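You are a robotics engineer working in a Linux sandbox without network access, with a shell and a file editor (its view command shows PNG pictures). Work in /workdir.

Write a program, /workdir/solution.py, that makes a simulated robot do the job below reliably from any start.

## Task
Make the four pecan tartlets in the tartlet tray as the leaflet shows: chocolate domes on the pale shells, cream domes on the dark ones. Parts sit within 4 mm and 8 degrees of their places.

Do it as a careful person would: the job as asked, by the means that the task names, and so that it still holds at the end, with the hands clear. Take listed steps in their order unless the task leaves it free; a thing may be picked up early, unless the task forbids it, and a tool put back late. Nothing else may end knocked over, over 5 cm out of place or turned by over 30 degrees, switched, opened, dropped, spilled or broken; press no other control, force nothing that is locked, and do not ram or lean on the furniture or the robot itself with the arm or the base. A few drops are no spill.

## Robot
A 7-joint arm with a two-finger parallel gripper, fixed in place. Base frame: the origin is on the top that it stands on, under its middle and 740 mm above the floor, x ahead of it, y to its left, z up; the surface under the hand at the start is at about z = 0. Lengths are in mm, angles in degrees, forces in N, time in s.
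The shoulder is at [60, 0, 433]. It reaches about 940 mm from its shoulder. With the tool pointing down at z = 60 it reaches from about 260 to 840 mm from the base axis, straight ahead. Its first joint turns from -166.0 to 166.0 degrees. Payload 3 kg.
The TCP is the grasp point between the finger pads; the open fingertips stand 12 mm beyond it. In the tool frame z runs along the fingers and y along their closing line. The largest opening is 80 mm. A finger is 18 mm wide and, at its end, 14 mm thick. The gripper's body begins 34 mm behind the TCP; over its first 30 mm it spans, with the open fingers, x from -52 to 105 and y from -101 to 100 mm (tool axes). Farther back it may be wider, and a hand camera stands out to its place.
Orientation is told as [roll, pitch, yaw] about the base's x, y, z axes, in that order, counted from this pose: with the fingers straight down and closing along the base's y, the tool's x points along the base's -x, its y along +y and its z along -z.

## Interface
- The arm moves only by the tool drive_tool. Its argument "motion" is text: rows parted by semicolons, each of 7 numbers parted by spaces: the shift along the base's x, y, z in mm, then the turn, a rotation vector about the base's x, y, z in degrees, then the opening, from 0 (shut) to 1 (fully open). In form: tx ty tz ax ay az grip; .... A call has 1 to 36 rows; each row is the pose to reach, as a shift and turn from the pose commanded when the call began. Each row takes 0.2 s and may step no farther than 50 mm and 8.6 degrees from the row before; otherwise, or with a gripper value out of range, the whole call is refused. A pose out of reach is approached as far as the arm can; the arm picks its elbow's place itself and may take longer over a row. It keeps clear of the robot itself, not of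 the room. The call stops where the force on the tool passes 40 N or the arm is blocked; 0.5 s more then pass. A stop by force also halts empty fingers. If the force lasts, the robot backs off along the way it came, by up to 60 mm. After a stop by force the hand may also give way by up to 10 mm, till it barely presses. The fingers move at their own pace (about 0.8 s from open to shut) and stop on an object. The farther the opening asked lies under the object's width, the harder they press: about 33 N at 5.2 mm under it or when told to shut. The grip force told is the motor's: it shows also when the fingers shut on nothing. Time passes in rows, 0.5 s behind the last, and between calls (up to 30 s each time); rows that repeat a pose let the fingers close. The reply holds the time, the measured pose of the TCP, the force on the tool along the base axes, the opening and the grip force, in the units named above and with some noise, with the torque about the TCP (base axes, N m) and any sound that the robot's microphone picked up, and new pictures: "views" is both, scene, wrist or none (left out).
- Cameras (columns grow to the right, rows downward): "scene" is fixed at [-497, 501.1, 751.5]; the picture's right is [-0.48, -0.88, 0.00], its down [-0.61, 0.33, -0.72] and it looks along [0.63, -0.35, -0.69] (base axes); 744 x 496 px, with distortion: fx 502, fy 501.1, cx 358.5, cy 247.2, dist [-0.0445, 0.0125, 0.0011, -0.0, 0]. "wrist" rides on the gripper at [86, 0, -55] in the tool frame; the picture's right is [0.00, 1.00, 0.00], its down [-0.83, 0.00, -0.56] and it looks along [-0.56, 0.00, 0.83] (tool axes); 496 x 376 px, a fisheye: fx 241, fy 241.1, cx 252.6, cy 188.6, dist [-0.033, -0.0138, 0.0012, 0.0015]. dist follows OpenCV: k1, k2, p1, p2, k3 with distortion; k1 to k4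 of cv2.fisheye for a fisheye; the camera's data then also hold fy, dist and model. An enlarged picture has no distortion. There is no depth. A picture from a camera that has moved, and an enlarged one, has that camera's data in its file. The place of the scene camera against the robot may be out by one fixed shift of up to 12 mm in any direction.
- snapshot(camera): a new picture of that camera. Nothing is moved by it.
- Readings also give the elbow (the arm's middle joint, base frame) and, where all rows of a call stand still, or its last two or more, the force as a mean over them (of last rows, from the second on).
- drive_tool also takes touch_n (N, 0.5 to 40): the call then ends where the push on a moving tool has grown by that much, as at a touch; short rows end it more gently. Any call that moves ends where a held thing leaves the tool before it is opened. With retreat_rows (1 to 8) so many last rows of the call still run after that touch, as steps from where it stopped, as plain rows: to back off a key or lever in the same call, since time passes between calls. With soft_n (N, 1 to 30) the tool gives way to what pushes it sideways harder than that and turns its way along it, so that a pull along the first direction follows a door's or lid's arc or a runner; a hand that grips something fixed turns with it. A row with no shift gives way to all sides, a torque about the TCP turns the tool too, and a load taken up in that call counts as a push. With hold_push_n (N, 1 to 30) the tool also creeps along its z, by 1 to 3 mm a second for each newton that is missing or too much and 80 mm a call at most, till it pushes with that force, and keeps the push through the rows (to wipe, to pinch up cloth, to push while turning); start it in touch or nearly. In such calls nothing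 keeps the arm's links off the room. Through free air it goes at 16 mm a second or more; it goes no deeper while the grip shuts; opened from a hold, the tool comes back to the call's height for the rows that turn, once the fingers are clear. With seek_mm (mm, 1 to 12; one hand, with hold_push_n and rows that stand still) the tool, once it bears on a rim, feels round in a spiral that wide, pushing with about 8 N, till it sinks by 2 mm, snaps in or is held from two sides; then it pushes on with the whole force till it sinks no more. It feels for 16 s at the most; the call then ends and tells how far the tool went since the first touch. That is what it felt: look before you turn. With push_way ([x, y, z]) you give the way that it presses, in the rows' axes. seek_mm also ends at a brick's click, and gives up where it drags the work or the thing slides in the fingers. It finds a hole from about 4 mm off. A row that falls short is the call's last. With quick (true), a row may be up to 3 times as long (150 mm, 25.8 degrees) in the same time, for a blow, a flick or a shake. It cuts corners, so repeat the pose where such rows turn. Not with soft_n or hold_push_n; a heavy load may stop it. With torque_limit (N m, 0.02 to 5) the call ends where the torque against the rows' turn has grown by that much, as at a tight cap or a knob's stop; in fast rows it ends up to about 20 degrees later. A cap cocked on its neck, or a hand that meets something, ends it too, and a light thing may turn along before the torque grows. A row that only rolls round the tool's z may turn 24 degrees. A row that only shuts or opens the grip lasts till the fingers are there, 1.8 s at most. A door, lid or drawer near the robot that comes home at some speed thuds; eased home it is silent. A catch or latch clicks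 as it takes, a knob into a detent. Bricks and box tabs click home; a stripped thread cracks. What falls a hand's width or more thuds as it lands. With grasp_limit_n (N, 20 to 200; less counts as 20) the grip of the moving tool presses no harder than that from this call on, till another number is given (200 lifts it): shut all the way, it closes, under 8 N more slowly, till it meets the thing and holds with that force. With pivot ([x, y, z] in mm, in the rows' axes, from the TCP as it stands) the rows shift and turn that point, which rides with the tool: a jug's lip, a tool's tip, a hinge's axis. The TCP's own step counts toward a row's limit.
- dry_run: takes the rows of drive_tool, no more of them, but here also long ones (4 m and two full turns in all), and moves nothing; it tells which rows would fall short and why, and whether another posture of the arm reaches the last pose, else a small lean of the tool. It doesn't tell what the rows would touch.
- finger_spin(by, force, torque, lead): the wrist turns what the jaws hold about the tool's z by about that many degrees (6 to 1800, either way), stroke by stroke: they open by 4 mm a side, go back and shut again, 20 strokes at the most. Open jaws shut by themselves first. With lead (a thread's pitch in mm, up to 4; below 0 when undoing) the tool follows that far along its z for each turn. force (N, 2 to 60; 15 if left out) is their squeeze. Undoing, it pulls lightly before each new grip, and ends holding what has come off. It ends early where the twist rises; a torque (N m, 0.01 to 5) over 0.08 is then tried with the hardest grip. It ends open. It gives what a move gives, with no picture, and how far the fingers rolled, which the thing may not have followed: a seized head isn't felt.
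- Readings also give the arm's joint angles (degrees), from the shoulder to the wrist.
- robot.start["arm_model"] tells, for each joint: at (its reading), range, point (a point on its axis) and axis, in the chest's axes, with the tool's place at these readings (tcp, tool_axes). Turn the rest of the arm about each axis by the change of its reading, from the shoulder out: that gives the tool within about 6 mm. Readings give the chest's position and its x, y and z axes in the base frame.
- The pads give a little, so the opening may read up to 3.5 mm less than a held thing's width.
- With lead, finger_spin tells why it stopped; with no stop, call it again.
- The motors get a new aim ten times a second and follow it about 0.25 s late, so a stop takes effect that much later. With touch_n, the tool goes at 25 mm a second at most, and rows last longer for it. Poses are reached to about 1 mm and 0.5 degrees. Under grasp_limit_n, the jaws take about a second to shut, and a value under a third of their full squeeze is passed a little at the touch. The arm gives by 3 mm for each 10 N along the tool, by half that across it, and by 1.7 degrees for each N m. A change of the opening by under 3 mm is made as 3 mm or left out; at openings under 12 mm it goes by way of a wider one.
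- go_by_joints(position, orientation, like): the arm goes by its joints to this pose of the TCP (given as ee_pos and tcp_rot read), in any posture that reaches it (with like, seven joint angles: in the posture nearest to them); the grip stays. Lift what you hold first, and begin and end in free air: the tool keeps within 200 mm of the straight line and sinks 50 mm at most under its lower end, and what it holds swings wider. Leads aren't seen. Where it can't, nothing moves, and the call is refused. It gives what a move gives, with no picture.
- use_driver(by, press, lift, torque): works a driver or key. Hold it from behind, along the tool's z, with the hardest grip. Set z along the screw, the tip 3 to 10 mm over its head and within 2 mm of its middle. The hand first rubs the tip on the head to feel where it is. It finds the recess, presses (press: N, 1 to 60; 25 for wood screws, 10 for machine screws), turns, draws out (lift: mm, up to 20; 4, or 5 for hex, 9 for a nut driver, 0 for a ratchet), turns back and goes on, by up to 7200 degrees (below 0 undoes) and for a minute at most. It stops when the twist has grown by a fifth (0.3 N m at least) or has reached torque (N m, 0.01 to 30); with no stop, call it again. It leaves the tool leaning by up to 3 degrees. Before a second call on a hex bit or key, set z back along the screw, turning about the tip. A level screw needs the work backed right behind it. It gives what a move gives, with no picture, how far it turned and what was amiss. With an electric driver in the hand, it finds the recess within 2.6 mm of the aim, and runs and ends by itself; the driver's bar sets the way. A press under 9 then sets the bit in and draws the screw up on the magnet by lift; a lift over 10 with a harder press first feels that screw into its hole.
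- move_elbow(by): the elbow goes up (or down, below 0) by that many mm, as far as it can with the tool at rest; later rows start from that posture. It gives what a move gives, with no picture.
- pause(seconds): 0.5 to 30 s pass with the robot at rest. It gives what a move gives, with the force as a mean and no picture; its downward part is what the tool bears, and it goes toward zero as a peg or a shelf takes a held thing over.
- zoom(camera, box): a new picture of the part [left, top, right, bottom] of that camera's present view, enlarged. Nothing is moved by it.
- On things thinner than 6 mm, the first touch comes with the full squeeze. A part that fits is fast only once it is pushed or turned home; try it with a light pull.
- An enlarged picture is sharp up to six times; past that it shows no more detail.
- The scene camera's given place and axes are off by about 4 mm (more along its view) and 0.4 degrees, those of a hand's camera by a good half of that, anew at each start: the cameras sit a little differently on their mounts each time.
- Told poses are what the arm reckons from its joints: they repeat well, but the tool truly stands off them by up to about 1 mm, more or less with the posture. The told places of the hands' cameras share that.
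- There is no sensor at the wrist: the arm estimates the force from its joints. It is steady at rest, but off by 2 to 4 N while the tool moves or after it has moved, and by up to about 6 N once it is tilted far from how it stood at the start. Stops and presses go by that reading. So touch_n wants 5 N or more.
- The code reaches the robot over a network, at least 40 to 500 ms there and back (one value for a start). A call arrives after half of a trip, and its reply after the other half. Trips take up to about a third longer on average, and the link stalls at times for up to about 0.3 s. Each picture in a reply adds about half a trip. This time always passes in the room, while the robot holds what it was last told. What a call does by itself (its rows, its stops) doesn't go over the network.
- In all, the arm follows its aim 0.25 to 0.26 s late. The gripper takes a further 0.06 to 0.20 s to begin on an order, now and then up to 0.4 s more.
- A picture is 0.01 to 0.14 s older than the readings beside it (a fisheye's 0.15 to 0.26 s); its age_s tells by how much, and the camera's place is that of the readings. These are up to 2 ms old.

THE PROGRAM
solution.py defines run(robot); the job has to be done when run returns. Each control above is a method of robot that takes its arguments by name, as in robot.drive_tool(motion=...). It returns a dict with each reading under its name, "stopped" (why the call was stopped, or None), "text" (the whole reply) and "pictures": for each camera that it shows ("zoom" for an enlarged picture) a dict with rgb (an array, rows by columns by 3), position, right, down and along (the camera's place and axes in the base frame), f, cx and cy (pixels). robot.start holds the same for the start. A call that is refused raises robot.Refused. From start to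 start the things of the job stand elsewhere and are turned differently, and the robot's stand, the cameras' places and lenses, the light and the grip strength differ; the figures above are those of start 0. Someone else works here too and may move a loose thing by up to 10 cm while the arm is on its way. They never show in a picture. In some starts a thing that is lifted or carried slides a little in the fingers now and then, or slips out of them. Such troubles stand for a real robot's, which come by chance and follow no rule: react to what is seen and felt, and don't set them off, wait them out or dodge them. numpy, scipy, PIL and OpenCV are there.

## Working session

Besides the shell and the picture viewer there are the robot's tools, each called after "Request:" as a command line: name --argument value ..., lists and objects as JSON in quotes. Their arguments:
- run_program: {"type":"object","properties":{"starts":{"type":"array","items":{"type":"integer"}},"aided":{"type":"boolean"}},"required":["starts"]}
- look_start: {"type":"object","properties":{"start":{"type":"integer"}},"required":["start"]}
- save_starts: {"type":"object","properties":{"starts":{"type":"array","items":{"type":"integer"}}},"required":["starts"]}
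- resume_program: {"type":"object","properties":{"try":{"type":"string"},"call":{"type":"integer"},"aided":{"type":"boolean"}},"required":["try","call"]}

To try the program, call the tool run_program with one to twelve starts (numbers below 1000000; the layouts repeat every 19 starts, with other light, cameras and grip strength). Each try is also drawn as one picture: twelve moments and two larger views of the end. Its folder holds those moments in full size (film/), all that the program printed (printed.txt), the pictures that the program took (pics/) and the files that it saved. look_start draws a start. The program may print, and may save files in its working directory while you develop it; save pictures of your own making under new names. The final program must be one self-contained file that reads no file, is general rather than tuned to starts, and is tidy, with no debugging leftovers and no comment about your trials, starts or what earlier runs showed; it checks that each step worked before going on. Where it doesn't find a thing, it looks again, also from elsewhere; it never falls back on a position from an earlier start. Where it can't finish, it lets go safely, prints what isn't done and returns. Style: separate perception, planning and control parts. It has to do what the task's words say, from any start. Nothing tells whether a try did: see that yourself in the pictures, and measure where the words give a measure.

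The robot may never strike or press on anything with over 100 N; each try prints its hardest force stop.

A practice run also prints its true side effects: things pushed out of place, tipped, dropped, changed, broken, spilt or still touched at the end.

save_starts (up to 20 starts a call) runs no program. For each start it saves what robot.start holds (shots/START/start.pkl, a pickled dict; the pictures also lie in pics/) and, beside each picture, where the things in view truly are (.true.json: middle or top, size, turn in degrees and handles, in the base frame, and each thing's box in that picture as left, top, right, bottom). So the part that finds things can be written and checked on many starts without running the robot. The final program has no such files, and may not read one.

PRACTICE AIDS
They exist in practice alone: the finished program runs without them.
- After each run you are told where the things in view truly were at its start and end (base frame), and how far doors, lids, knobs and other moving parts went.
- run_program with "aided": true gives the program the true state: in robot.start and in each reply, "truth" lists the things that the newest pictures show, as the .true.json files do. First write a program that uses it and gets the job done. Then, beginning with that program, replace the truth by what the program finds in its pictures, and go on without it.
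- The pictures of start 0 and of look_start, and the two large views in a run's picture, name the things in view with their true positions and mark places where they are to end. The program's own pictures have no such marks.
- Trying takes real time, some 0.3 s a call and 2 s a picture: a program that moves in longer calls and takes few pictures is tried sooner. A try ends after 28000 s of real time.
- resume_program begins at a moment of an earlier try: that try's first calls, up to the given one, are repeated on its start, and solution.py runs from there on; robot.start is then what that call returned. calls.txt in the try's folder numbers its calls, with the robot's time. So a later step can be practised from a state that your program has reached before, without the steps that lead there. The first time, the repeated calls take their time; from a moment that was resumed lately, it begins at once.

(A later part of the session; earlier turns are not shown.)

```bash
cd /workdir; cat dev/p1_see.py
```

```text
# ----------------------------------------------------------------------------------------------
# Perception
# ----------------------------------------------------------------------------------------------

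def hand_blocks(tool, opening):
    """What the hand hides from its own camera."""
    blocks = [Box((-40, -110, -100), (27, 110, -30), tool)]
    for side in (-1, 1):
        inner = side * (opening / 2 - 1.5)
        blocks.append(Box((-11, inner, -8), (11, inner + side * 19, 13.5), tool))
        blocks.append(Box((-13, inner + side * 3, -40), (13, inner + side * 31, -5), tool))
    return blocks


class View:
    """A picture with its camera. The camera's frame has x to the right, y down and z along the view."""

    def __init__(self, picture, mount, blocks):
        self.told = Pose(picture["position"], np.transpose([picture[key] for key in ("right", "down", "along")]))
        self.camera = self.told @ mount
        self.blocks = list(blocks)
        self.play = 0.004  # how far the view may be off, as a share of the distance
        self.focal = np.array([picture["f"], picture.get("fy", picture["f"])], float)
        self.centre = np.array([picture["cx"], picture["cy"]], float)
        self.fisheye = picture["dist"] if picture.get("model") == "fisheye" else None
        self.size = np.array(picture["rgb"].shape[1::-1])
        red, green, blue = cv2.split(np.log(cv2.GaussianBlur(np.float32(picture["rgb"]), (0, 0), 0.7) + 8))
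        self.colours = cv2.merge([(red + green + blue) / 3, red - blue, green - (red + blue) / 2])

    def _bent(self, angle):
        return 1 + sum(k * angle ** (2 * n + 2) for n, k in enumerate(self.fisheye))

    def project(self, points, camera=None):
        local = (camera or self.camera).local(points)
        if self.fisheye is None:
            scale = 1 / np.maximum(local[..., 2], 1.0)
        else:
            off_axis = np.maximum(np.hypot(local[..., 0], local[..., 1]), 1e-6)
            angle = np.minimum(np.arctan2(off_axis, local[..., 2]), 1.5)
            scale = angle * self._bent(angle) / off_axis
        return local[..., :2] * scale[..., None] * self.focal + self.centre

    def on_plane(self, pixel, z):
        """Where the ray through a pixel meets the level z."""
        flat = (np.asarray(pixel, float) - self.centre) / self.focal
        if self.fisheye is not None:
            angle = bent = np.linalg.norm(flat)
            for _ in range(10):
                angle = bent / self._bent(angle)
            flat = unit(flat) * np.tan(min(angle, 1.5))
        ray = self.camera.R @ np.r_[flat, 1]
        return self.camera.p + ray * (z - self.camera.p[2]) / min(ray[2], -1e-3)

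    def sees(self, points):
        pixels = self.project(points)
        seen = np.all((pixels > 3) & (pixels < self.size - 4), axis=-1)
        seen &= angle_between(points - self.camera.p, self.camera.R[:, 2]) < 56
        for block in self.blocks:
            seen &= ~block.hides(self.camera.p, points)
        return seen

    def sample(self, pixels):
        """Colours at a two-dimensional array of pixel places."""
        return cv2.remap(self.colours, np.float32(pixels), None, cv2.INTER_LINEAR, borderMode=cv2.BORDER_REPLICATE)


class Edges:
    """The picture's edges that lie nearest to the outline of a shape at a pose."""

    STEPS = 24

    def __init__(self, view, shape, pose, span):
        points, tangents, out, weights = shape.outline(pose.local(view.camera.p))
        seen = view.sees(pose.apply(points))
        self.view, self.points, self.share = view, points[seen], seen.mean()
        self.count = int(seen.sum())
        if not self.count:
            return
        pixels = view.project(pose.apply(self.points))
        along = unit(view.project(pose.apply(self.points + 0.1 * unit(tangents[seen]))) - pixels)
        self.normals = along[:, ::-1] * [1, -1]
        outward = view.project(pose.apply(self.points + 0.1 * out[seen])) - pixels
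        self.normals *= np.sign(np.sum(self.normals * outward, axis=1))[:, None]
        self.pixels_per_mm = view.focal[0] / np.linalg.norm(pose.apply(self.points) - view.camera.p, axis=1)
        step = np.maximum(1.4 * span * self.pixels_per_mm / self.STEPS, 0.35)
        ticks = np.arange(-self.STEPS, self.STEPS + 1)
        lines = pixels[:, None] + (ticks * step[:, None])[..., None] * self.normals[:, None]
        profile = np.mean([view.sample(lines + side * (along * step[:, None])[:, None]) for side in (-3, 0, 3)], axis=0)
        fall = -ndimage.gaussian_filter1d(profile, 2.0, axis=1, order=1, mode="nearest") * 5.0
        score = np.einsum("ntc,nc->nt", fall, weights[seen])
        score = np.maximum(score, 0) + 0.25 * np.abs(fall[..., 0])
        best = np.clip(np.argmax(score * np.exp(-0.5 * (ticks / (0.7 * self.STEPS)) ** 2), axis=1), 1, 2 * self.STEPS - 1)
        before, peak, after = (score[np.arange(self.count), best + k] for k in (-1, 0, 1))
        fine = np.clip(0.5 * (before - after) / np.minimum(before - 2 * peak + after, -1e-6), -1, 1)
        self.found = pixels + ((ticks[best] + fine) * step)[:, None] * self.normals
        self.strength = np.clip((peak - 0.03) / 0.12, 0, 1)
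        self.blur = np.maximum(0.25, 0.5 / self.pixels_per_mm)

    def offsets(self, pose):
        """How far, in mm, the found edges lie outside the outline at this pose."""
        pixels = self.view.project(pose.apply(self.points))
        return np.sum((self.found - pixels) * self.normals, axis=1) / self.pixels_per_mm

    def equations(self, pose, bloom, span):
        """The offsets and how they change with the pose and the bloom, weighted so that stray edges count little."""
        offsets = self.offsets(pose)
        slopes = [(self.offsets(pose.nudged(step)) - offsets) / 0.01 for step in 0.01 * np.eye(6)]
        width = np.maximum(0.25 * span, 1.5 * self.blur)
        trust = np.sqrt(self.strength) / (1 + ((offsets - bloom) / width) ** 2) / np.hypot(self.blur, 0.1 * span) / 3
        return (offsets - bloom) * trust, np.stack([*slopes, -np.ones(self.count)], axis=1) * trust[:, None]

    def agreeing(self, pose, bloom):
        return (np.abs(self.offsets(pose) - bloom) < 0.3 + 2 * self.blur) & (self.strength > 0.2)


@dataclass
class Fit:
    pose: Pose
    support: float = 0.0  # share of the visible outline that was found in the pictures
    latest: float = 0.0   # the same for the last view that shows any of it
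    share: float = 0.0    # share of the outline that the best view shows


def fit_pose(views, shape, guess, leeway, spans=(6, 6, 4, 4, 2.5, 2.5, 1.5, 1.5, 1.5)):
    """Fit a shape's outline to the views. Leeway tells how far it may be from the guess (shift and turn).

    Each view may show the thing slightly askew (a shift) and bloomed (all edges too far out).
    """
    pose, flaws = guess, np.zeros((len(views), 4))
    slack = np.ravel([view.camera.distance(guess) * np.array([view.play] * 3 + [0.0015]) for view in views])
    firmness = 1 / np.r_[leeway, slack]
    for span in spans:
        edges = {i: Edges(view, shape, pose.shifted(flaws[i, :3]), span) for i, view in enumerate(views)}
        edges = {i: found for i, found in edges.items() if found.count > 5}
        if not edges:
            return Fit(guess)
        for _ in range(2):
            rows, wanted = [np.diag(firmness)], [-np.r_[guess.step_to(pose), flaws.ravel()] * firmness]
            for i, found in edges.items():
                offsets, slopes = found.equations(pose.shifted(flaws[i, :3]), flaws[i, 3], span)
                rows.append(np.hstack([slopes[:, :6], np.kron(np.eye(len(views))[i], slopes[:, [0, 1, 2, 6]])]))
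                wanted.append(-offsets)
            step = np.linalg.lstsq(np.vstack(rows), np.concatenate(wanted), rcond=None)[0]
            pose, flaws = pose.nudged(step[:6]), flaws + step[6:].reshape(-1, 4)
    agreeing = [found.agreeing(pose.shifted(flaws[i, :3]), flaws[i, 3]) for i, found in edges.items()]
    return Fit(pose, np.concatenate(agreeing).mean(), agreeing[-1].mean(), max(found.share for found in edges.values()))


ON_TABLE = np.array([30, 30, 0.05, 0.02, 0.02, 20])


def fit_part(views, shape, guess, shift, tilt):
    """Fit a part that should lie within about that shift and tilt of the guess, but may have moved a little more."""
    leeway = np.array([shift, shift, shift, tilt, tilt, 0.01 if shape.round else 15])
    best = fit_pose(views, shape, guess, leeway)
    if best.support < 0.8:
        steps = [(*offset, 0, 0, 0) for offset in (*7 * circle(5), -6 * UP)] + [(0, 0, 0, *way) for way in 18 * circle(4)]
        steps += [] if shape.round else [(0, 0, 0, 0, 0, yaw) for yaw in (-45, 45, 90)]
        other = max((fit_pose(views, shape, guess.nudged(np.array(step, float)), leeway) for step in steps),
                    key=lambda fit: fit.support)
        if other.support > best.support + 0.1:
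            return other
    return best


def shape_against(kind, backdrop):
    """A kind's shape with the edges that it has on a backdrop of this colour, which it shades."""
    contrast = np.subtract(kind.colour, backdrop) + [0.5, 0, 0]
    return kind.shape.with_edge(unit(contrast * [0.5, 1, 2]))


def find_mount(views, tray):
    """The camera's true place against its told one: that for which the views agree on one level tray.

    None if they do not agree.
    """
    corners = rectangle(-TRAY_HALF[0], TRAY_HALF[0], -TRAY_HALF[1], TRAY_HALF[1], TRAY_TOP)
    fits = [fit_pose([view], TRAY, tray, np.array([8, 8, 8, 1, 1, 2]), spans=(9, 6, 4, 3, 2, 1.5)) for view in views]
    sightings = [(view.told, view.camera.local(fit.pose.apply(corners))) for view, fit in zip(views, fits)
                 if fit.support > 0.75 and fit.share > 0.5]
    if len(sightings) < 3:
        return None

    def misfits(guess):
        mount, places = Pose().nudged(guess[:6]), upright([*guess[6:8], 0], guess[8]).apply(corners)
        errors = [(told @ mount).apply(points) - places for told, points in sightings]
        return np.r_[guess[:3] / 8, guess[3:6] / 0.6, np.ravel(errors)]

    best = least_squares(misfits, np.r_[np.zeros(6), tray.p[:2], tray.yaw])
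    return Pose().nudged(best.x[:6]) if np.abs(best.fun[6:]).max() < 2 else None


def table_colour(views):
    """The colour of the table and the boards, which fill the brighter half of the views."""
    colours = np.concatenate([view.colours[20:240:4, 60:-60:4].reshape(-1, 3) for view in views])
    return np.median(colours[colours[:, 0] > np.percentile(colours[:, 0], 60)], axis=0)


def is_teal(colours, table):
    return (colours[..., 1] < table[1] - 0.17) & (colours[..., 2] > table[2] + 0.05)


class Plan:
    """A view redrawn as seen from straight above, for things at one level."""

    def __init__(self, view, z, centre, half, cell):
        ticks = np.arange(-half, half, cell)
        self.points = np.stack(np.meshgrid(centre[0] + ticks, centre[1] + ticks, [z]), axis=-1)[:, :, 0]
        self.colours = view.sample(view.project(self.points))
        coarse = np.uint8(view.sees(self.points[2::4, 2::4]))
        self.seen = cv2.resize(coarse, self.points.shape[:2], interpolation=cv2.INTER_NEAREST) > 0


def find_leaflet(views, table):
    """The leaflet's pose, from its teal pictures; None if it is not in the views."""
    points, _, out, _ = LEAFLET.samples
    probes = np.concatenate([points[::2] - 7 * out[::2], points[::2] + 7 * out[::2]])
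    signs = np.repeat([1.0, -1.0], len(probes) // 2)
    middles = [np.mean(panel, axis=0) for panel in LEAFLET_PANELS[:2]]
    slopes = [turn("xz", [LEAFLET_SLOPE, yaw]) for yaw in range(0, 360, 4)]
    guesses = []
    for view in views:
        mask = cv2.morphologyEx(np.uint8(is_teal(view.colours, table)), cv2.MORPH_CLOSE, np.ones((3, 3)))
        _, _, stats, centres = cv2.connectedComponentsWithStats(mask)
        for index in np.argsort(-stats[1:, cv2.CC_STAT_AREA])[:4] + 1:
            for middle in middles:
                spot = view.on_plane(centres[index], (slopes[0] @ middle)[2])
                guesses += [Pose(spot - R @ middle, R) for R in slopes]
    if not guesses:
        return None
    places = np.array([guess.apply(probes) for guess in guesses])
    scores = sum((is_teal(view.sample(view.project(places)), table) & view.sees(places)) @ signs for view in views)
    fits = [fit_pose(views, LEAFLET, guesses[index], ON_TABLE, spans=(14, 10, 7, 5, 4))
            for index in np.argsort(-scores)[:3]]
    best = max(fits, key=lambda fit: fit.support)
    return best.pose if best.support > 0.35 else None


def find_tray(views, table):
    """The tray's pose, with the label telling which way round it lies; None if it is not in the views."""
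    cell = 4
    plans = [Plan(view, TRAY_TOP, ARM_AXIS, 880, cell) for view in views]
    teal = sum(plan.seen & is_teal(plan.colours, table) for plan in plans)
    mask = np.uint8(teal > 0.5 * sum(plan.seen for plan in plans))
    contours, _ = cv2.findContours(cv2.morphologyEx(mask, cv2.MORPH_OPEN, np.ones((2, 2))),
                                   cv2.RETR_EXTERNAL, cv2.CHAIN_APPROX_SIMPLE)
    if not contours:
        return None
    centre, _, yaw = cv2.minAreaRect(max(contours, key=lambda contour: cv2.contourArea(cv2.convexHull(contour))))
    middle = np.r_[plans[0].points[0, 0, :2] + np.array(centre) * cell, 0]
    fits = [fit_pose(views, TRAY, upright(middle, yaw + quarter), ON_TABLE, spans=(16, 12, 8, 6, 4, 3))
            for quarter in (0, 90, 180, 270)]
    best = max(fits, key=lambda fit: fit.support)
    return upright([*best.pose.p[:2], 0], best.pose.yaw) if best.support > 0.6 and best.share > 0.6 else None


@dataclass
class Spot:
    """A patch in one view that may be a part."""
    place: np.ndarray
    yaw: float
    misfits: np.ndarray  # for each kind
    weight: float


def find_spots(view, table, centre, half):
    """Patches of a part's size that are warmer or darker than what they lie on."""
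    cell = 2
    plan = Plan(view, 15.0, centre, half, cell)
    teal = is_teal(plan.colours, table)
    plain = np.where((plan.seen & ~teal)[..., None], plan.colours - table, 0)
    levels = np.array([60, 200, 200])
    ground = cv2.medianBlur(np.uint8(np.clip(plain[1::3, 1::3] * levels + 128, 0, 255)), 27)
    ground = (cv2.resize(np.float32(ground), plain.shape[:2]) - 128) / levels
    contrast = plain - ground
    mask = np.uint8((contrast[..., 1] > 0.12 + 0.25 * np.maximum(-contrast[..., 0], 0)) | (contrast[..., 0] < -0.62))
    mask = ndimage.binary_fill_holes(cv2.morphologyEx(mask, cv2.MORPH_CLOSE, np.ones((3, 3))))
    depth = cv2.distanceTransform(np.uint8(mask), cv2.DIST_L2, cv2.DIST_MASK_PRECISE) * cell
    smooth = cv2.GaussianBlur(depth, (0, 0), 2)
    peaks = (smooth == ndimage.maximum_filter(smooth, 21)) & (depth > 6) & (depth < 36) & (ground[..., 0] > -0.45)
    spots, span = [], 28
    for row, column in np.argwhere(peaks[span:-span, span:-span]) + span:
        window = np.s_[row - span:row + span + 1, column - span:column + span + 1]
        offsets = (plan.points[window] - plan.points[row, column])[..., :2]
        away = np.linalg.norm(offsets, axis=-1)
        radius = depth[window][away < 5].max()
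        ring = (away > radius + 12) & (away < radius + 19)
        if not plan.seen[window][away < radius + 4].all() or mask[window][ring].mean() > 0.45:
            continue
        colour = np.median(contrast[window][away < 0.75 * radius], axis=0)
        body = offsets[mask[window] & (away < max(radius + 3, 21))]
        long_way = np.linalg.eigh(np.cov(body.T))[1][:, 1]
        misfits = [np.sum(((colour - kind.colour) / [0.25, 0.07 + 0.1 * kind.colour[1], 0.03]) ** 2)
                   + ((radius - kind.shape.half_width) / 2.2) ** 2 for kind in KINDS]
        place = plan.points[row, column] + np.r_[body.mean(axis=0), 0]
        sight = view.camera.p - place
        if min(misfits) < 25:
            spots.append(Spot(place, np.degrees(np.arctan2(long_way[1], long_way[0])), np.array(misfits),
                              (sight[2] / (sight @ sight)) ** 3))
    return spots


def find_parts(views, table, centre, half):
    """The parts in a square of the table on which the views agree."""
    groups = []
    for spot in sorted((s for view in views for s in find_spots(view, table, centre, half)), key=lambda s: -s.weight):
        group = next((g for g in groups if np.linalg.norm(g[0].place - spot.place) < 22), None)
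        if group is None:
            groups.append([spot])
        else:
            group.append(spot)
    parts = []
    for group in groups:
        weights = [spot.weight for spot in group]
        place = np.average([spot.place for spot in group], axis=0, weights=weights)
        misfits = np.average([spot.misfits for spot in group], axis=0, weights=weights)
        kind = KINDS[np.argmin(misfits)]
        witnesses = sum(view.sees(place + 40 * circle(8)).all() for view in views)
        if 2 * len(group) >= witnesses:
            foot = RAIL_TOP if kind is PECAN else BOARD_TOP / 2
            parts.append(Part(kind, upright([*place[:2], foot], group[0].yaw)))
    return parts
```

```bash
cd /workdir; cat dev/p2_plan.py
```

```text
# ----------------------------------------------------------------------------------------------
# Planning
# ----------------------------------------------------------------------------------------------

FULLY_OPEN = 80.0
FINGER_PLAY = 14.0    # how much wider than a part the fingers stand while they go round it
CARRY_LEVEL = 36.0    # just over the loose parts
EMPTY_LEVEL = 42.0
SURVEY_HEIGHT = 400.0
SURVEY_ANGLES = (-100, -58, -16, 26, 68, 110)
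SURVEY_TOURS = ((380, 0), (330, 21), (420, -21))  # radius, and shift of the angles
CAMERA = Pose((86, 0, -55), turn("xz", [-34, 90]))


def tool_axes(yaw, lean):
    """The tool pointing down, with its wrist leaning towards the camera's side."""
    return turn("yz", [-lean, yaw]) @ TOOL_DOWN


class Kinematics:
    """The arm's joints, for many postures at once."""

    def __init__(self, start):
        model = start["arm_model"]
        chest = Pose(start["chest position"], np.transpose(start["chest axes"]))
        self.rest = np.array(model["at"], float)
        self.low, self.high = np.transpose(model["range"])
        self.points = chest.apply(model["point"])
        self.axes = unit(np.array(model["axis"]) @ chest.R.T)
        self.tool = chest @ Pose(model["tcp"], np.transpose(model["tool_axes"]))
        self.crosses = [np.cross(np.eye(3), axis) for axis in self.axes]

    def forward(self, joints):
        """The tool's place and axes, and each joint's point and axis."""
        angles = np.radians(joints - self.rest)[..., None, None]
        R, shift, points, axes = np.tile(np.eye(3), (len(joints), 1, 1)), 0, [], []
        for index, cross in enumerate(self.crosses):
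            points.append(R @ self.points[index] + shift)
            axes.append(R @ self.axes[index])
            angle = angles[:, index]
            R = R @ (np.eye(3) + np.sin(angle) * cross + (1 - np.cos(angle)) * (cross @ cross))
            shift = points[-1] - R @ self.points[index]
        return R @ self.tool.p + shift, R @ self.tool.R, np.stack(points, axis=1), np.stack(axes, axis=1)

    def pose(self, joints):
        place, R, _, _ = self.forward(joints[None])
        return Pose(place[0], R[0])

    def room(self, joints):
        """How far each joint is from its ends."""
        return np.minimum(joints - self.low, self.high - joints)

    def solve(self, places, rotations, joints, free=np.ones(7), rounds=14):
        """The postures nearest to the given ones that reach these poses, and whether they do."""
        for _ in range(rounds):
            place, R, points, axes = self.forward(joints)
            error = np.hstack([(places - place) / 300, np.cross(R, rotations, axis=1).sum(axis=2) / 2])
            slopes = np.concatenate([np.cross(axes, place[:, None] - points) / 300, axes], axis=2) * free[:, None]
            gram = slopes.transpose(0, 2, 1) @ slopes + 1e-3 * np.eye(6)
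            step = np.degrees(slopes @ np.linalg.solve(gram, error[..., None]))[..., 0]
            joints = joints + step * 25 / np.maximum(np.abs(step).max(axis=1, keepdims=True), 25)
        middle = (self.low + self.high) / 2
        joints = middle + (joints - middle + 180) % 360 - 180
        return joints, (np.linalg.norm(error, axis=1) < 0.003) & (self.room(joints).min(axis=1) > 2.5)

    def postures(self, poses):
        """Postures for these tool poses, one for each roll of the forearm, and the index of each one's pose."""
        places, rotations = np.array([pose.p for pose in poses]), np.array([pose.R for pose in poses])
        rolls = [0, 20, 45] + ([75, 105, 130, 150] if reach(places).min() < 330 else [])
        rolls = np.unique(np.outer(rolls, [-1, 1]))
        index, roll = np.repeat(np.arange(len(poses)), len(rolls)), np.tile(rolls, len(poses))
        swing = azimuth(places - 200 * rotations[:, :, 2])[index]
        yaw = np.degrees(np.arctan2(-rotations[:, 1, 0], -rotations[:, 0, 0]))[index]
        seeds = np.stack(np.broadcast_arrays(swing, 25, 0, 135, roll, 20, swing - yaw - roll), axis=1)
        joints, found = self.solve(places[index], rotations[index], seeds, free=np.arange(7) != 4, rounds=20)
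        return joints[found], index[found]


def hand_spheres():
    """The hand and its camera as spheres (x, y, z, radius) in the tool's frame."""
    return np.array([(x, y, -46, 12) for x in (-8, 8) for y in np.linspace(-89, 89, 9)]
                    + [(0, y, -78, 30 - abs(y) / 13) for y in np.linspace(-78, 78, 5)]
                    + [(-41, y, z, 11) for y in (-10, 10) for z in (-61, -81)]
                    + [(x, y, z, 0) for x, z in ((96, -48), (110, -69)) for y in (-21, 0, 21)]
                    + [(93, -8, -66, 15), (93, 8, -66, 15), (55, 0, -88, 14)]
                    + [(0, 0, z, 47) for z in (-145, -190, -240)], float)


class Body:
    """The arm, the hand and what it holds, as spheres. The fingers open from a width by some play."""

    def __init__(self, kinematics, width, play=0.0, load=None, kind=None):
        self.kinematics, self.load = kinematics, load
        inner = (width + play) / 2
        tips = [(x, side * y, 12, 0) for side in (-1, 1) for x in (-9, 9) for y in (width / 2, inner + 14)]
        tips += [(0, side * (inner + 10), -4, 11) for side in (-1, 1)]
        if load is not None:
            rings = kind.shape.points.reshape(-1, 60, 3)[[0, 1], ::5].reshape(-1, 3)
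            tips += [(*point, 0) for point in load.apply(rings)]
        hand = np.vstack([hand_spheres(), [(0, side * (inner + 19), -24, 14) for side in (-1, 1)]])
        self.in_tool = np.vstack([tips, hand])[:, :3]
        self.radii = np.r_[np.array(tips)[:, 3], hand[:, 3] + 2, 80, 60, 50, 32, 32, 56, 50]
        self.floors = np.where(np.arange(len(self.radii)) < len(tips), 0.5, BOARD_TOP + 3)

    def centres(self, joints):
        place, R, points, axes = self.kinematics.forward(joints)
        wrist, along, aside = points[:, 4], axes[:, 4], axes[:, 5]
        arm = [points[:, 3]] + [wrist - back * along + out * aside
                                for back, out in ((220, 0), (180, 45), (120, 80), (70, 88), (0, 68), (0, 0))]
        return np.concatenate([place[:, None] + self.in_tool @ R.transpose(0, 2, 1), np.stack(arm, axis=1)], axis=1)


class Obstacles:
    """What the arm has to keep clear of: tall blocks, low things on the table, and the table."""

    def __init__(self, blocks, things, level=0.0):
        self.blocks, self.things, self.level = blocks, things, level

    def intrusion(self, body, joints, extra=0.0):
        """How deep each posture reaches into the margins round the obstacles; extra widens them."""
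        centres = body.centres(joints)
        bottoms = centres[..., 2] - body.radii
        depth = np.maximum(np.maximum(body.floors, self.level) + min(extra, 3) - bottoms, 0) ** 2
        for block in self.blocks:
            depth += np.maximum(11 + extra + body.radii - block.distance(centres), 0) ** 2
        low = bottoms < 65 + extra
        spots, radii = centres[low], np.broadcast_to(body.radii, low.shape)[low]
        depth[low] += sum(np.maximum(2 + extra + radii - thing.distance(spots), 0) ** 2 for thing in self.things)
        return np.sqrt(depth.sum(axis=1))


def hold_pose(kind, grip_turn, lean):
    """The tool's pose in a part's frame: tips as low as they may be, pads bearing well inside their edges."""
    sin, cos = np.sin(np.radians(abs(lean))), np.cos(np.radians(lean))
    inset = (kind.hold_height - kind.tip_height) / (sin + cos)
    x = min(abs(lean) / 20, 1) * (9 - inset)
    z = 12 - (kind.hold_height - kind.tip_height - (9 - x) * sin) / cos
    R = tool_axes(grip_turn, lean)
    return Pose(kind.hold_height * UP - R @ [np.sign(lean) * x, 0, z], R)


def release_height(kind, hold):
    """How far over its seat a part in this hold is let go, so that the fingertips touch nothing."""
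    corners = hold.apply([(x, y, 12) for x in (-9, 9) for y in (-kind.shape.radius, kind.shape.radius)])
    return max(0.5, kind.tip_limit - corners[:, 2].min())


@dataclass
class Stance:
    """A way to come at a part or a seat from above."""
    hold: Pose          # of the tool, in the frame of the part or the seat
    lift: float         # of the hover over that
    joints: np.ndarray  # at the hover
    cost: float
    width: float = 0.0


class World:
    """What is known to lie where, and what that leaves to do."""

    def __init__(self):
        self.leaflet, self.tray, self.loose = None, None, []
        self.layers = dict.fromkeys(WELLS, 0)
        self.vacated = []
        self.tray_home = None  # where the tray stood at first, till it has been drawn back that way

    def move_tray(self, pose):
        """Take over a new place of the tray, with all that lies on it."""
        for part in self.loose:
            if self.on_tray(part.middle):
                part.pose = pose @ self.tray.inverse() @ part.pose
        self.tray = pose

    def seat(self, well, layer):
        return self.tray @ Pose((*well, RECIPE[well][layer].seat))

    def stack(self, well):
        return [Part(RECIPE[well][layer], self.seat(well, layer)) for layer in range(self.layers[well])]

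    def well_at(self, point):
        return next((well for well in WELLS if np.linalg.norm(self.tray.local(point)[:2] - well) < 34), None)

    def stack_at(self, point):
        well = self.well_at(point)
        return self.stack(well) if well else []

    def on_tray(self, point):
        return np.all(np.abs(self.tray.local(point)[:2]) < TRAY_HALF)

    def fallen(self, pose):
        """Where a part would come to rest under a pose."""
        well, z = self.well_at(pose.p), TRAY_TOP if self.on_tray(pose.p) else BOARD_TOP / 2
        if well:
            z = RECIPE[well][min(self.layers[well], len(RECIPE[well]) - 1)].seat
        return upright([*pose.p[:2], z], pose.yaw)

    def open_wells(self):
        """The unfinished wells in working order: layer by layer, and first those next to the robot's plate."""
        wells = [well for well, count in self.layers.items() if count < len(RECIPE[well])]
        return sorted(wells, key=lambda well: (self.layers[well], STAND[0].distance(self.seat(well, 0).p)))

    def fault(self, well, part):
        """In what a part differs from the next layer of a well; None if it sits there."""
        off = self.seat(well, self.layers[well]).inverse() @ part.pose
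        shift = np.linalg.norm(off.apply(part.kind.shape.height / 2 * UP)[:2])
        askew = 0 if part.kind.shape.round else abs((off.yaw + 90) % 180 - 90)
        if shift > (3.8 if part.kind is FILLING else 2.8) or abs(off.p[2]) > 5 or off.tilt > 7 or askew > 5:
            return f"sits {max(shift, abs(off.p[2])):.1f} mm and {max(off.tilt, askew):.0f} degrees off its place"
        return None

    def count_in(self, well, part):
        self.loose.remove(part)
        self.layers[well] += 1

    def choose(self, well):
        """The loose part to put in this well next, if one is known."""
        parts = [part for part in self.loose if part.kind is RECIPE[well][self.layers[well]]]
        return min(parts, default=None, key=lambda part: (
            self.well_at(part.middle) != well, len(part.setbacks), part.pose.distance(self.tray)))

    def spare_places(self):
        """Free, flat places where a part can be set down, those in easy reach first."""
        taken = np.array([part.middle for part in self.loose] + [self.tray.apply((*well, 0)) for well in WELLS])
        places = [place for place in self.vacated if np.linalg.norm(taken - place.p, axis=1).min() > 85]
        return sorted(places, key=lambda place: abs(reach(place.p) - 480))[:3]

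    def revise(self, found, views, centre, half):
        """Take over what the views show of a square of the table; the stacks in the tray are watched apart."""
        found = [part for part in found if not self.stack_at(part.middle)]
        for known in list(self.loose):
            twin = next((p for p in found if p.kind is known.kind and p.pose.distance(known.pose) < 28), None)
            in_sight = (np.abs(known.middle - centre)[:2].max() < half - 65 and not self.on_tray(known.middle)
                        and any(view.sees(known.middle + 42 * circle(8)).all() for view in views))
            if twin:
                found.remove(twin)
                known.pose = known.pose.shifted((twin.middle - known.middle) * [1, 1, 0])
            elif in_sight:
                self.loose.remove(known)
        for part in found:
            if self.on_tray(part.middle):
                part.pose = self.fallen(part.pose)
        self.loose += found

    def blocks(self):
        """The tall things. Behind the leaflet and the parts the room is not known, so that is barred as well."""
        if self.leaflet is None:
            return list(STAND)
        walls = []
        for skew in (-12, 12):
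            frame = upright(self.leaflet.p, self.leaflet.yaw + skew)
            depth = max([225] + [frame.local(part.middle)[1] + 150 for part in self.loose])
            walls.append(Box((-2000, depth, -500), (2000, depth + 1000, 2000), frame))
        return [*STAND, *leaflet_blocks(self.leaflet), *walls]

    def columns(self, work_at=None, wider=0.0):
        """The parts as obstacles. Of those at the point of work only the stack counts, and a little lower."""
        def near(part):
            return work_at is not None and np.linalg.norm((part.middle - work_at)[:2]) < 25

        stacked = [part for well in WELLS for part in self.stack(well) if part.kind is not FILLING]
        return ([part.column(wider) for part in self.loose + stacked if not near(part)]
                + [part.column(lower=2.5) for part in stacked if near(part)])

    def low_things(self, work_at=None, wider=0.0):
        corner = np.array([*TRAY_HALF, TRAY_TOP - 1.5])
        return self.columns(work_at, wider) + ([Box(-corner, corner, self.tray)] if self.tray else [])

    def obstacles(self, level=0.0, work_at=None):
        """The obstacles for a way at or over a level, or for work on what lies at a point."""
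        rails = [Box((-45, -7, -RAIL_TOP), (45, 7, -2), upright(part.pose.p, part.pose.yaw)) for part in self.loose
                 if part.kind is PECAN and (work_at is None or np.linalg.norm((part.middle - work_at)[:2]) > 25)]
        return Obstacles(self.blocks(), self.low_things(work_at) + rails, level)


class Planner:
    LEANS = (0, 8, 15, 22, 28, -12, -22, -32, -42)

    def __init__(self, kinematics):
        self.kinematics = kinematics

    def strain(self, joints, body, obstacles):
        """How awkward each posture is; infinite where it comes too near to something."""
        cramped = np.sum(np.maximum(1 - self.kinematics.room(joints) / 22, 0) ** 2, axis=1)
        twisted = (joints[:, 2] / 70) ** 2 + np.abs(joints[:, 4]) / 200
        stretched = np.maximum(55 - joints[:, 3], 0) / 25
        tight = obstacles.intrusion(body, joints, extra=9) / 7
        return np.where(obstacles.intrusion(body, joints) > 0, np.inf, 3 * cramped + twisted + stretched + tight)

    @staticmethod
    def travel(start, goals):
        return np.max(np.abs(goals - start) * [1, 1, 1.3, 1, 1.3, 1, 0.6], axis=-1) / 110

    @staticmethod
    def likeness(R, earlier):
        """How much a turn of the tool is like those of some earlier poses."""
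        return sum(max(0, 6 - Pose(R=R).angle(other) / 14) for other in earlier)

    def holds(self, kind):
        """The holds on a kind of part, each with its width and its handicap."""
        return [(hold_pose(kind, grip_turn, lean), width,
                 abs(lean) / (20 if kind.delicate else 35) + (lean < 0) / 4 + grip_turn / 90)
                for (grip_turn, width), lean in itertools.product(kind.grips, self.LEANS)]

    def stances(self, target, is_round, hold, body, obstacles, level):
        """Ways to bring the tool to a hold on the target, turned as its symmetry allows."""
        holds = [upright((0, 0, 0), yaw) @ hold for yaw in range(0, 360, 15 if is_round else 180)]
        poses = [target @ turned for turned in holds]
        joints, index = self.kinematics.postures(poses)
        costs = self.strain(joints, body, obstacles)
        joints, index, costs = (array[np.isfinite(costs)] for array in (joints, index, costs))
        if not len(joints):
            return []
        lifts = np.maximum(level - (body.centres(joints)[..., 2] - body.radii).min(axis=1), 18)
        places = np.array([poses[i].p for i in index]) + np.outer(lifts, UP)
        hovers, found = self.kinematics.solve(places, np.array([poses[i].R for i in index]), joints, rounds=7)
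        costs = (costs + self.strain(hovers, body, obstacles)) / 2
        return [Stance(holds[index[k]], lifts[k], hovers[k], costs[k]) for k in np.flatnonzero(found & np.isfinite(costs))]

    def seatings(self, start, seat, kind, hold, width, obstacles):
        """Ways to set a held part on its seat, best first."""
        body = Body(self.kinematics, width, FINGER_PLAY / 2)
        level = CARRY_LEVEL + 5 + kind.tip_height
        stances = self.stances(seat.shifted(release_height(kind, hold) * UP), kind.shape.round, hold, body,
                               obstacles, level)
        return sorted(stances, key=lambda stance: stance.cost + self.travel(start, stance.joints))

    def grasps(self, start, part, obstacles, seat, seat_obstacles):
        """Ways to take a part such that it can then be set on its seat, best first."""
        grasps, kind = [], part.kind
        for hold, width, handicap in self.holds(kind):
            if len(grasps) > 8 and handicap > min(grasp.cost for grasp in grasps):
                continue
            ends = self.seatings(start, seat, kind, hold, width, seat_obstacles)
            if not ends:
                continue
            end_joints, end_costs = np.array([end.joints for end in ends]), np.array([end.cost for end in ends])
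            body = Body(self.kinematics, width, FINGER_PLAY)
            level = CARRY_LEVEL + 7 + kind.tip_height
            for grasp in self.stances(part.pose, kind.shape.round, hold, body, obstacles, level):
                R = part.pose.R @ grasp.hold.R
                slant = abs(np.degrees(np.arcsin(R[2, 1])))
                grasp.width = width
                grasp.cost += (handicap + slant / 4 + self.likeness(R, part.setbacks) / 2
                               + self.travel(start, grasp.joints) / 2
                               + np.min(end_costs + self.travel(grasp.joints, end_joints) / 2))
                grasps.append(grasp)
        return sorted(grasps, key=lambda grasp: grasp.cost)

    def can_seat(self, start, seat, kind, obstacles):
        return any(self.seatings(start, seat, kind, hold, width, obstacles) for hold, width, _ in self.holds(kind))

    def presses(self, start, point, obstacles):
        """Ways to set the shut fingers just over a point, best first."""
        body, stances = Body(self.kinematics, 0), []
        for lean in (0, 15, -15):
            hold = Pose(tool_axes(0, lean) @ [np.sign(lean) * -9, 0, -12] + 2 * UP, tool_axes(0, lean))
            stances += self.stances(Pose(point), True, hold, body, obstacles, 65)
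        return sorted(stances, key=lambda stance: stance.cost + angle_between(stance.hold.R[:, 2], -UP) / 10
                      + self.travel(start, stance.joints))

    def lookouts(self, start, target, distance, body, obstacles, apart_from=(), turned_from=()):
        """Postures that look down at the target from about that far, best first.

        They look from another side than the hand did at some earlier poses, or are turned against others.
        """
        poses, costs, eyes = [], [], [pose.apply(CAMERA.p) for pose in apart_from]
        for yaw, lean, aside, scale in itertools.product(range(0, 360, 30), (-25, -10, 5, 22), (0, 20), (1, 1.4)):
            R = tool_axes(yaw, lean)
            sight = R @ CAMERA.R @ turn("x", aside)[:, 2]
            eye = target - scale * distance * sight
            if not any(block.hides(eye, target + 35 * circle(6)).any() for block in obstacles.blocks):
                poses.append(Pose(eye - R @ CAMERA.p, R))
                costs.append(angle_between(sight, -UP) / 25 + 2 * (scale - 1) + abs(lean) / 60
                             + sum(max(0, 3 - angle_between(sight, target - other) / 10) for other in eyes)
                             + self.likeness(R, turned_from))
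        if not poses:
            return []
        joints, index = self.kinematics.postures(poses)
        costs = np.array(costs)[index] + self.strain(joints, body, obstacles) + self.travel(start, joints)
        return [joints[k] for k in np.argsort(costs) if np.isfinite(costs[k])]

    def faults(self, joints, body, obstacles):
        """What is wrong with postures on the way: too near to something, cramped, or carrying high or aslant."""
        faults = [obstacles.intrusion(body, joints, extra=8),
                  np.linalg.norm(np.maximum(8 - self.kinematics.room(joints), 0), axis=1)]
        if body.load is not None:
            place, R, _, _ = self.kinematics.forward(joints)
            faults += [np.maximum((place + R @ body.load.p)[:, 2] - obstacles.level - 8, 0) / 12,
                       np.maximum(angle_between(R @ body.load.R[:, 2], UP) - 8, 0) / 12]
        return np.stack(faults, axis=1)

    @staticmethod
    def between(stops, body, spacing):
        """Postures along straight joint moves through the stops, close enough to miss nothing."""
        path = [stops[0]]
        for a, b in zip(stops, stops[1:]):
            hops = np.linalg.norm(np.diff(body.centres(np.linspace(a, b, 5)), axis=0), axis=2).max(axis=1)
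            path += list(np.linspace(a, b, int(hops.sum() / spacing) + 3)[1:])

    def relax(self, path, body, obstacles):
        """Pull a path tight, like a band that the faults push aside."""
        path, count = path.copy(), len(path) - 2
        tension = 0.15 * np.kron(2 * np.eye(count) - np.eye(count, k=1) - np.eye(count, k=-1), np.eye(7))
        probes = np.vstack([np.zeros(7), 0.05 * np.eye(7)])
        for damping in np.geomspace(0.01, 1.0, 22):
            faults = self.faults((path[1:-1, None] + probes).reshape(-1, 7), body, obstacles).reshape(count, 8, -1)
            slopes = (faults[:, 1:] - faults[:, :1]) / 0.05
            pull = 0.15 * np.diff(path, 2, axis=0) - np.einsum("njf,nf->nj", slopes, faults[:, 0])
            stiffness = tension + block_diag(*(slopes @ slopes.transpose(0, 2, 1))) + damping * np.eye(7 * count)
            step = np.linalg.solve(stiffness, pull.ravel()).reshape(count, 7)
            path[1:-1] += step * 8 / max(np.abs(step).max(), 8)
        return path

    def thin_out(self, path, body, obstacles):
        """The fewest stops of a path between which straight joint moves do about as well; None if it is blocked."""
        allowed = obstacles.intrusion(body, path[[0, -1]], extra=2)
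        carried = self.faults(path, body, obstacles)[:, 2:].sum(axis=1)
        stops, here = [], 0
        while here < len(path) - 1:
            for there in range(len(path) - 1, here, -1):
                if np.abs(path[there] - path[here])[:6].max() > 65 and there > here + 1:
                    continue
                move = self.between(path[[here, there]], body, 10)
                near_end = np.abs(move[:, None] - path[[0, -1]]).max(axis=2) < 12
                if (np.all(obstacles.intrusion(body, move, extra=2) <= 0.5 + np.max(near_end * allowed, axis=1))
                        and self.kinematics.room(path[there]).min() > 2
                        and self.faults(move, body, obstacles)[:, 2:].sum(axis=1).max() < carried[here:there + 1].max() + 1):
                    break
            else:
                return None
            stops.append(path[there])
            here = there
        return stops

    def route(self, start, goal, body, obstacles):
        """Stops on a clear way from one posture to another; None if none is found."""
        drawn_in = [[np.r_[end[0], pitch, 0, 145, end[4], 35 - pitch, end[6]] for end in (start, goal)] for pitch in (10, -15)]
        for detour in [[]] + drawn_in:
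            path = self.between([start, *detour, goal], body, 40)
            if body.load is not None or detour or obstacles.intrusion(body, path, extra=5).max() > 0:
                path = self.relax(path, body, obstacles)
            stops = self.thin_out(path, body, obstacles)
            if stops:
                return stops
        return None
```

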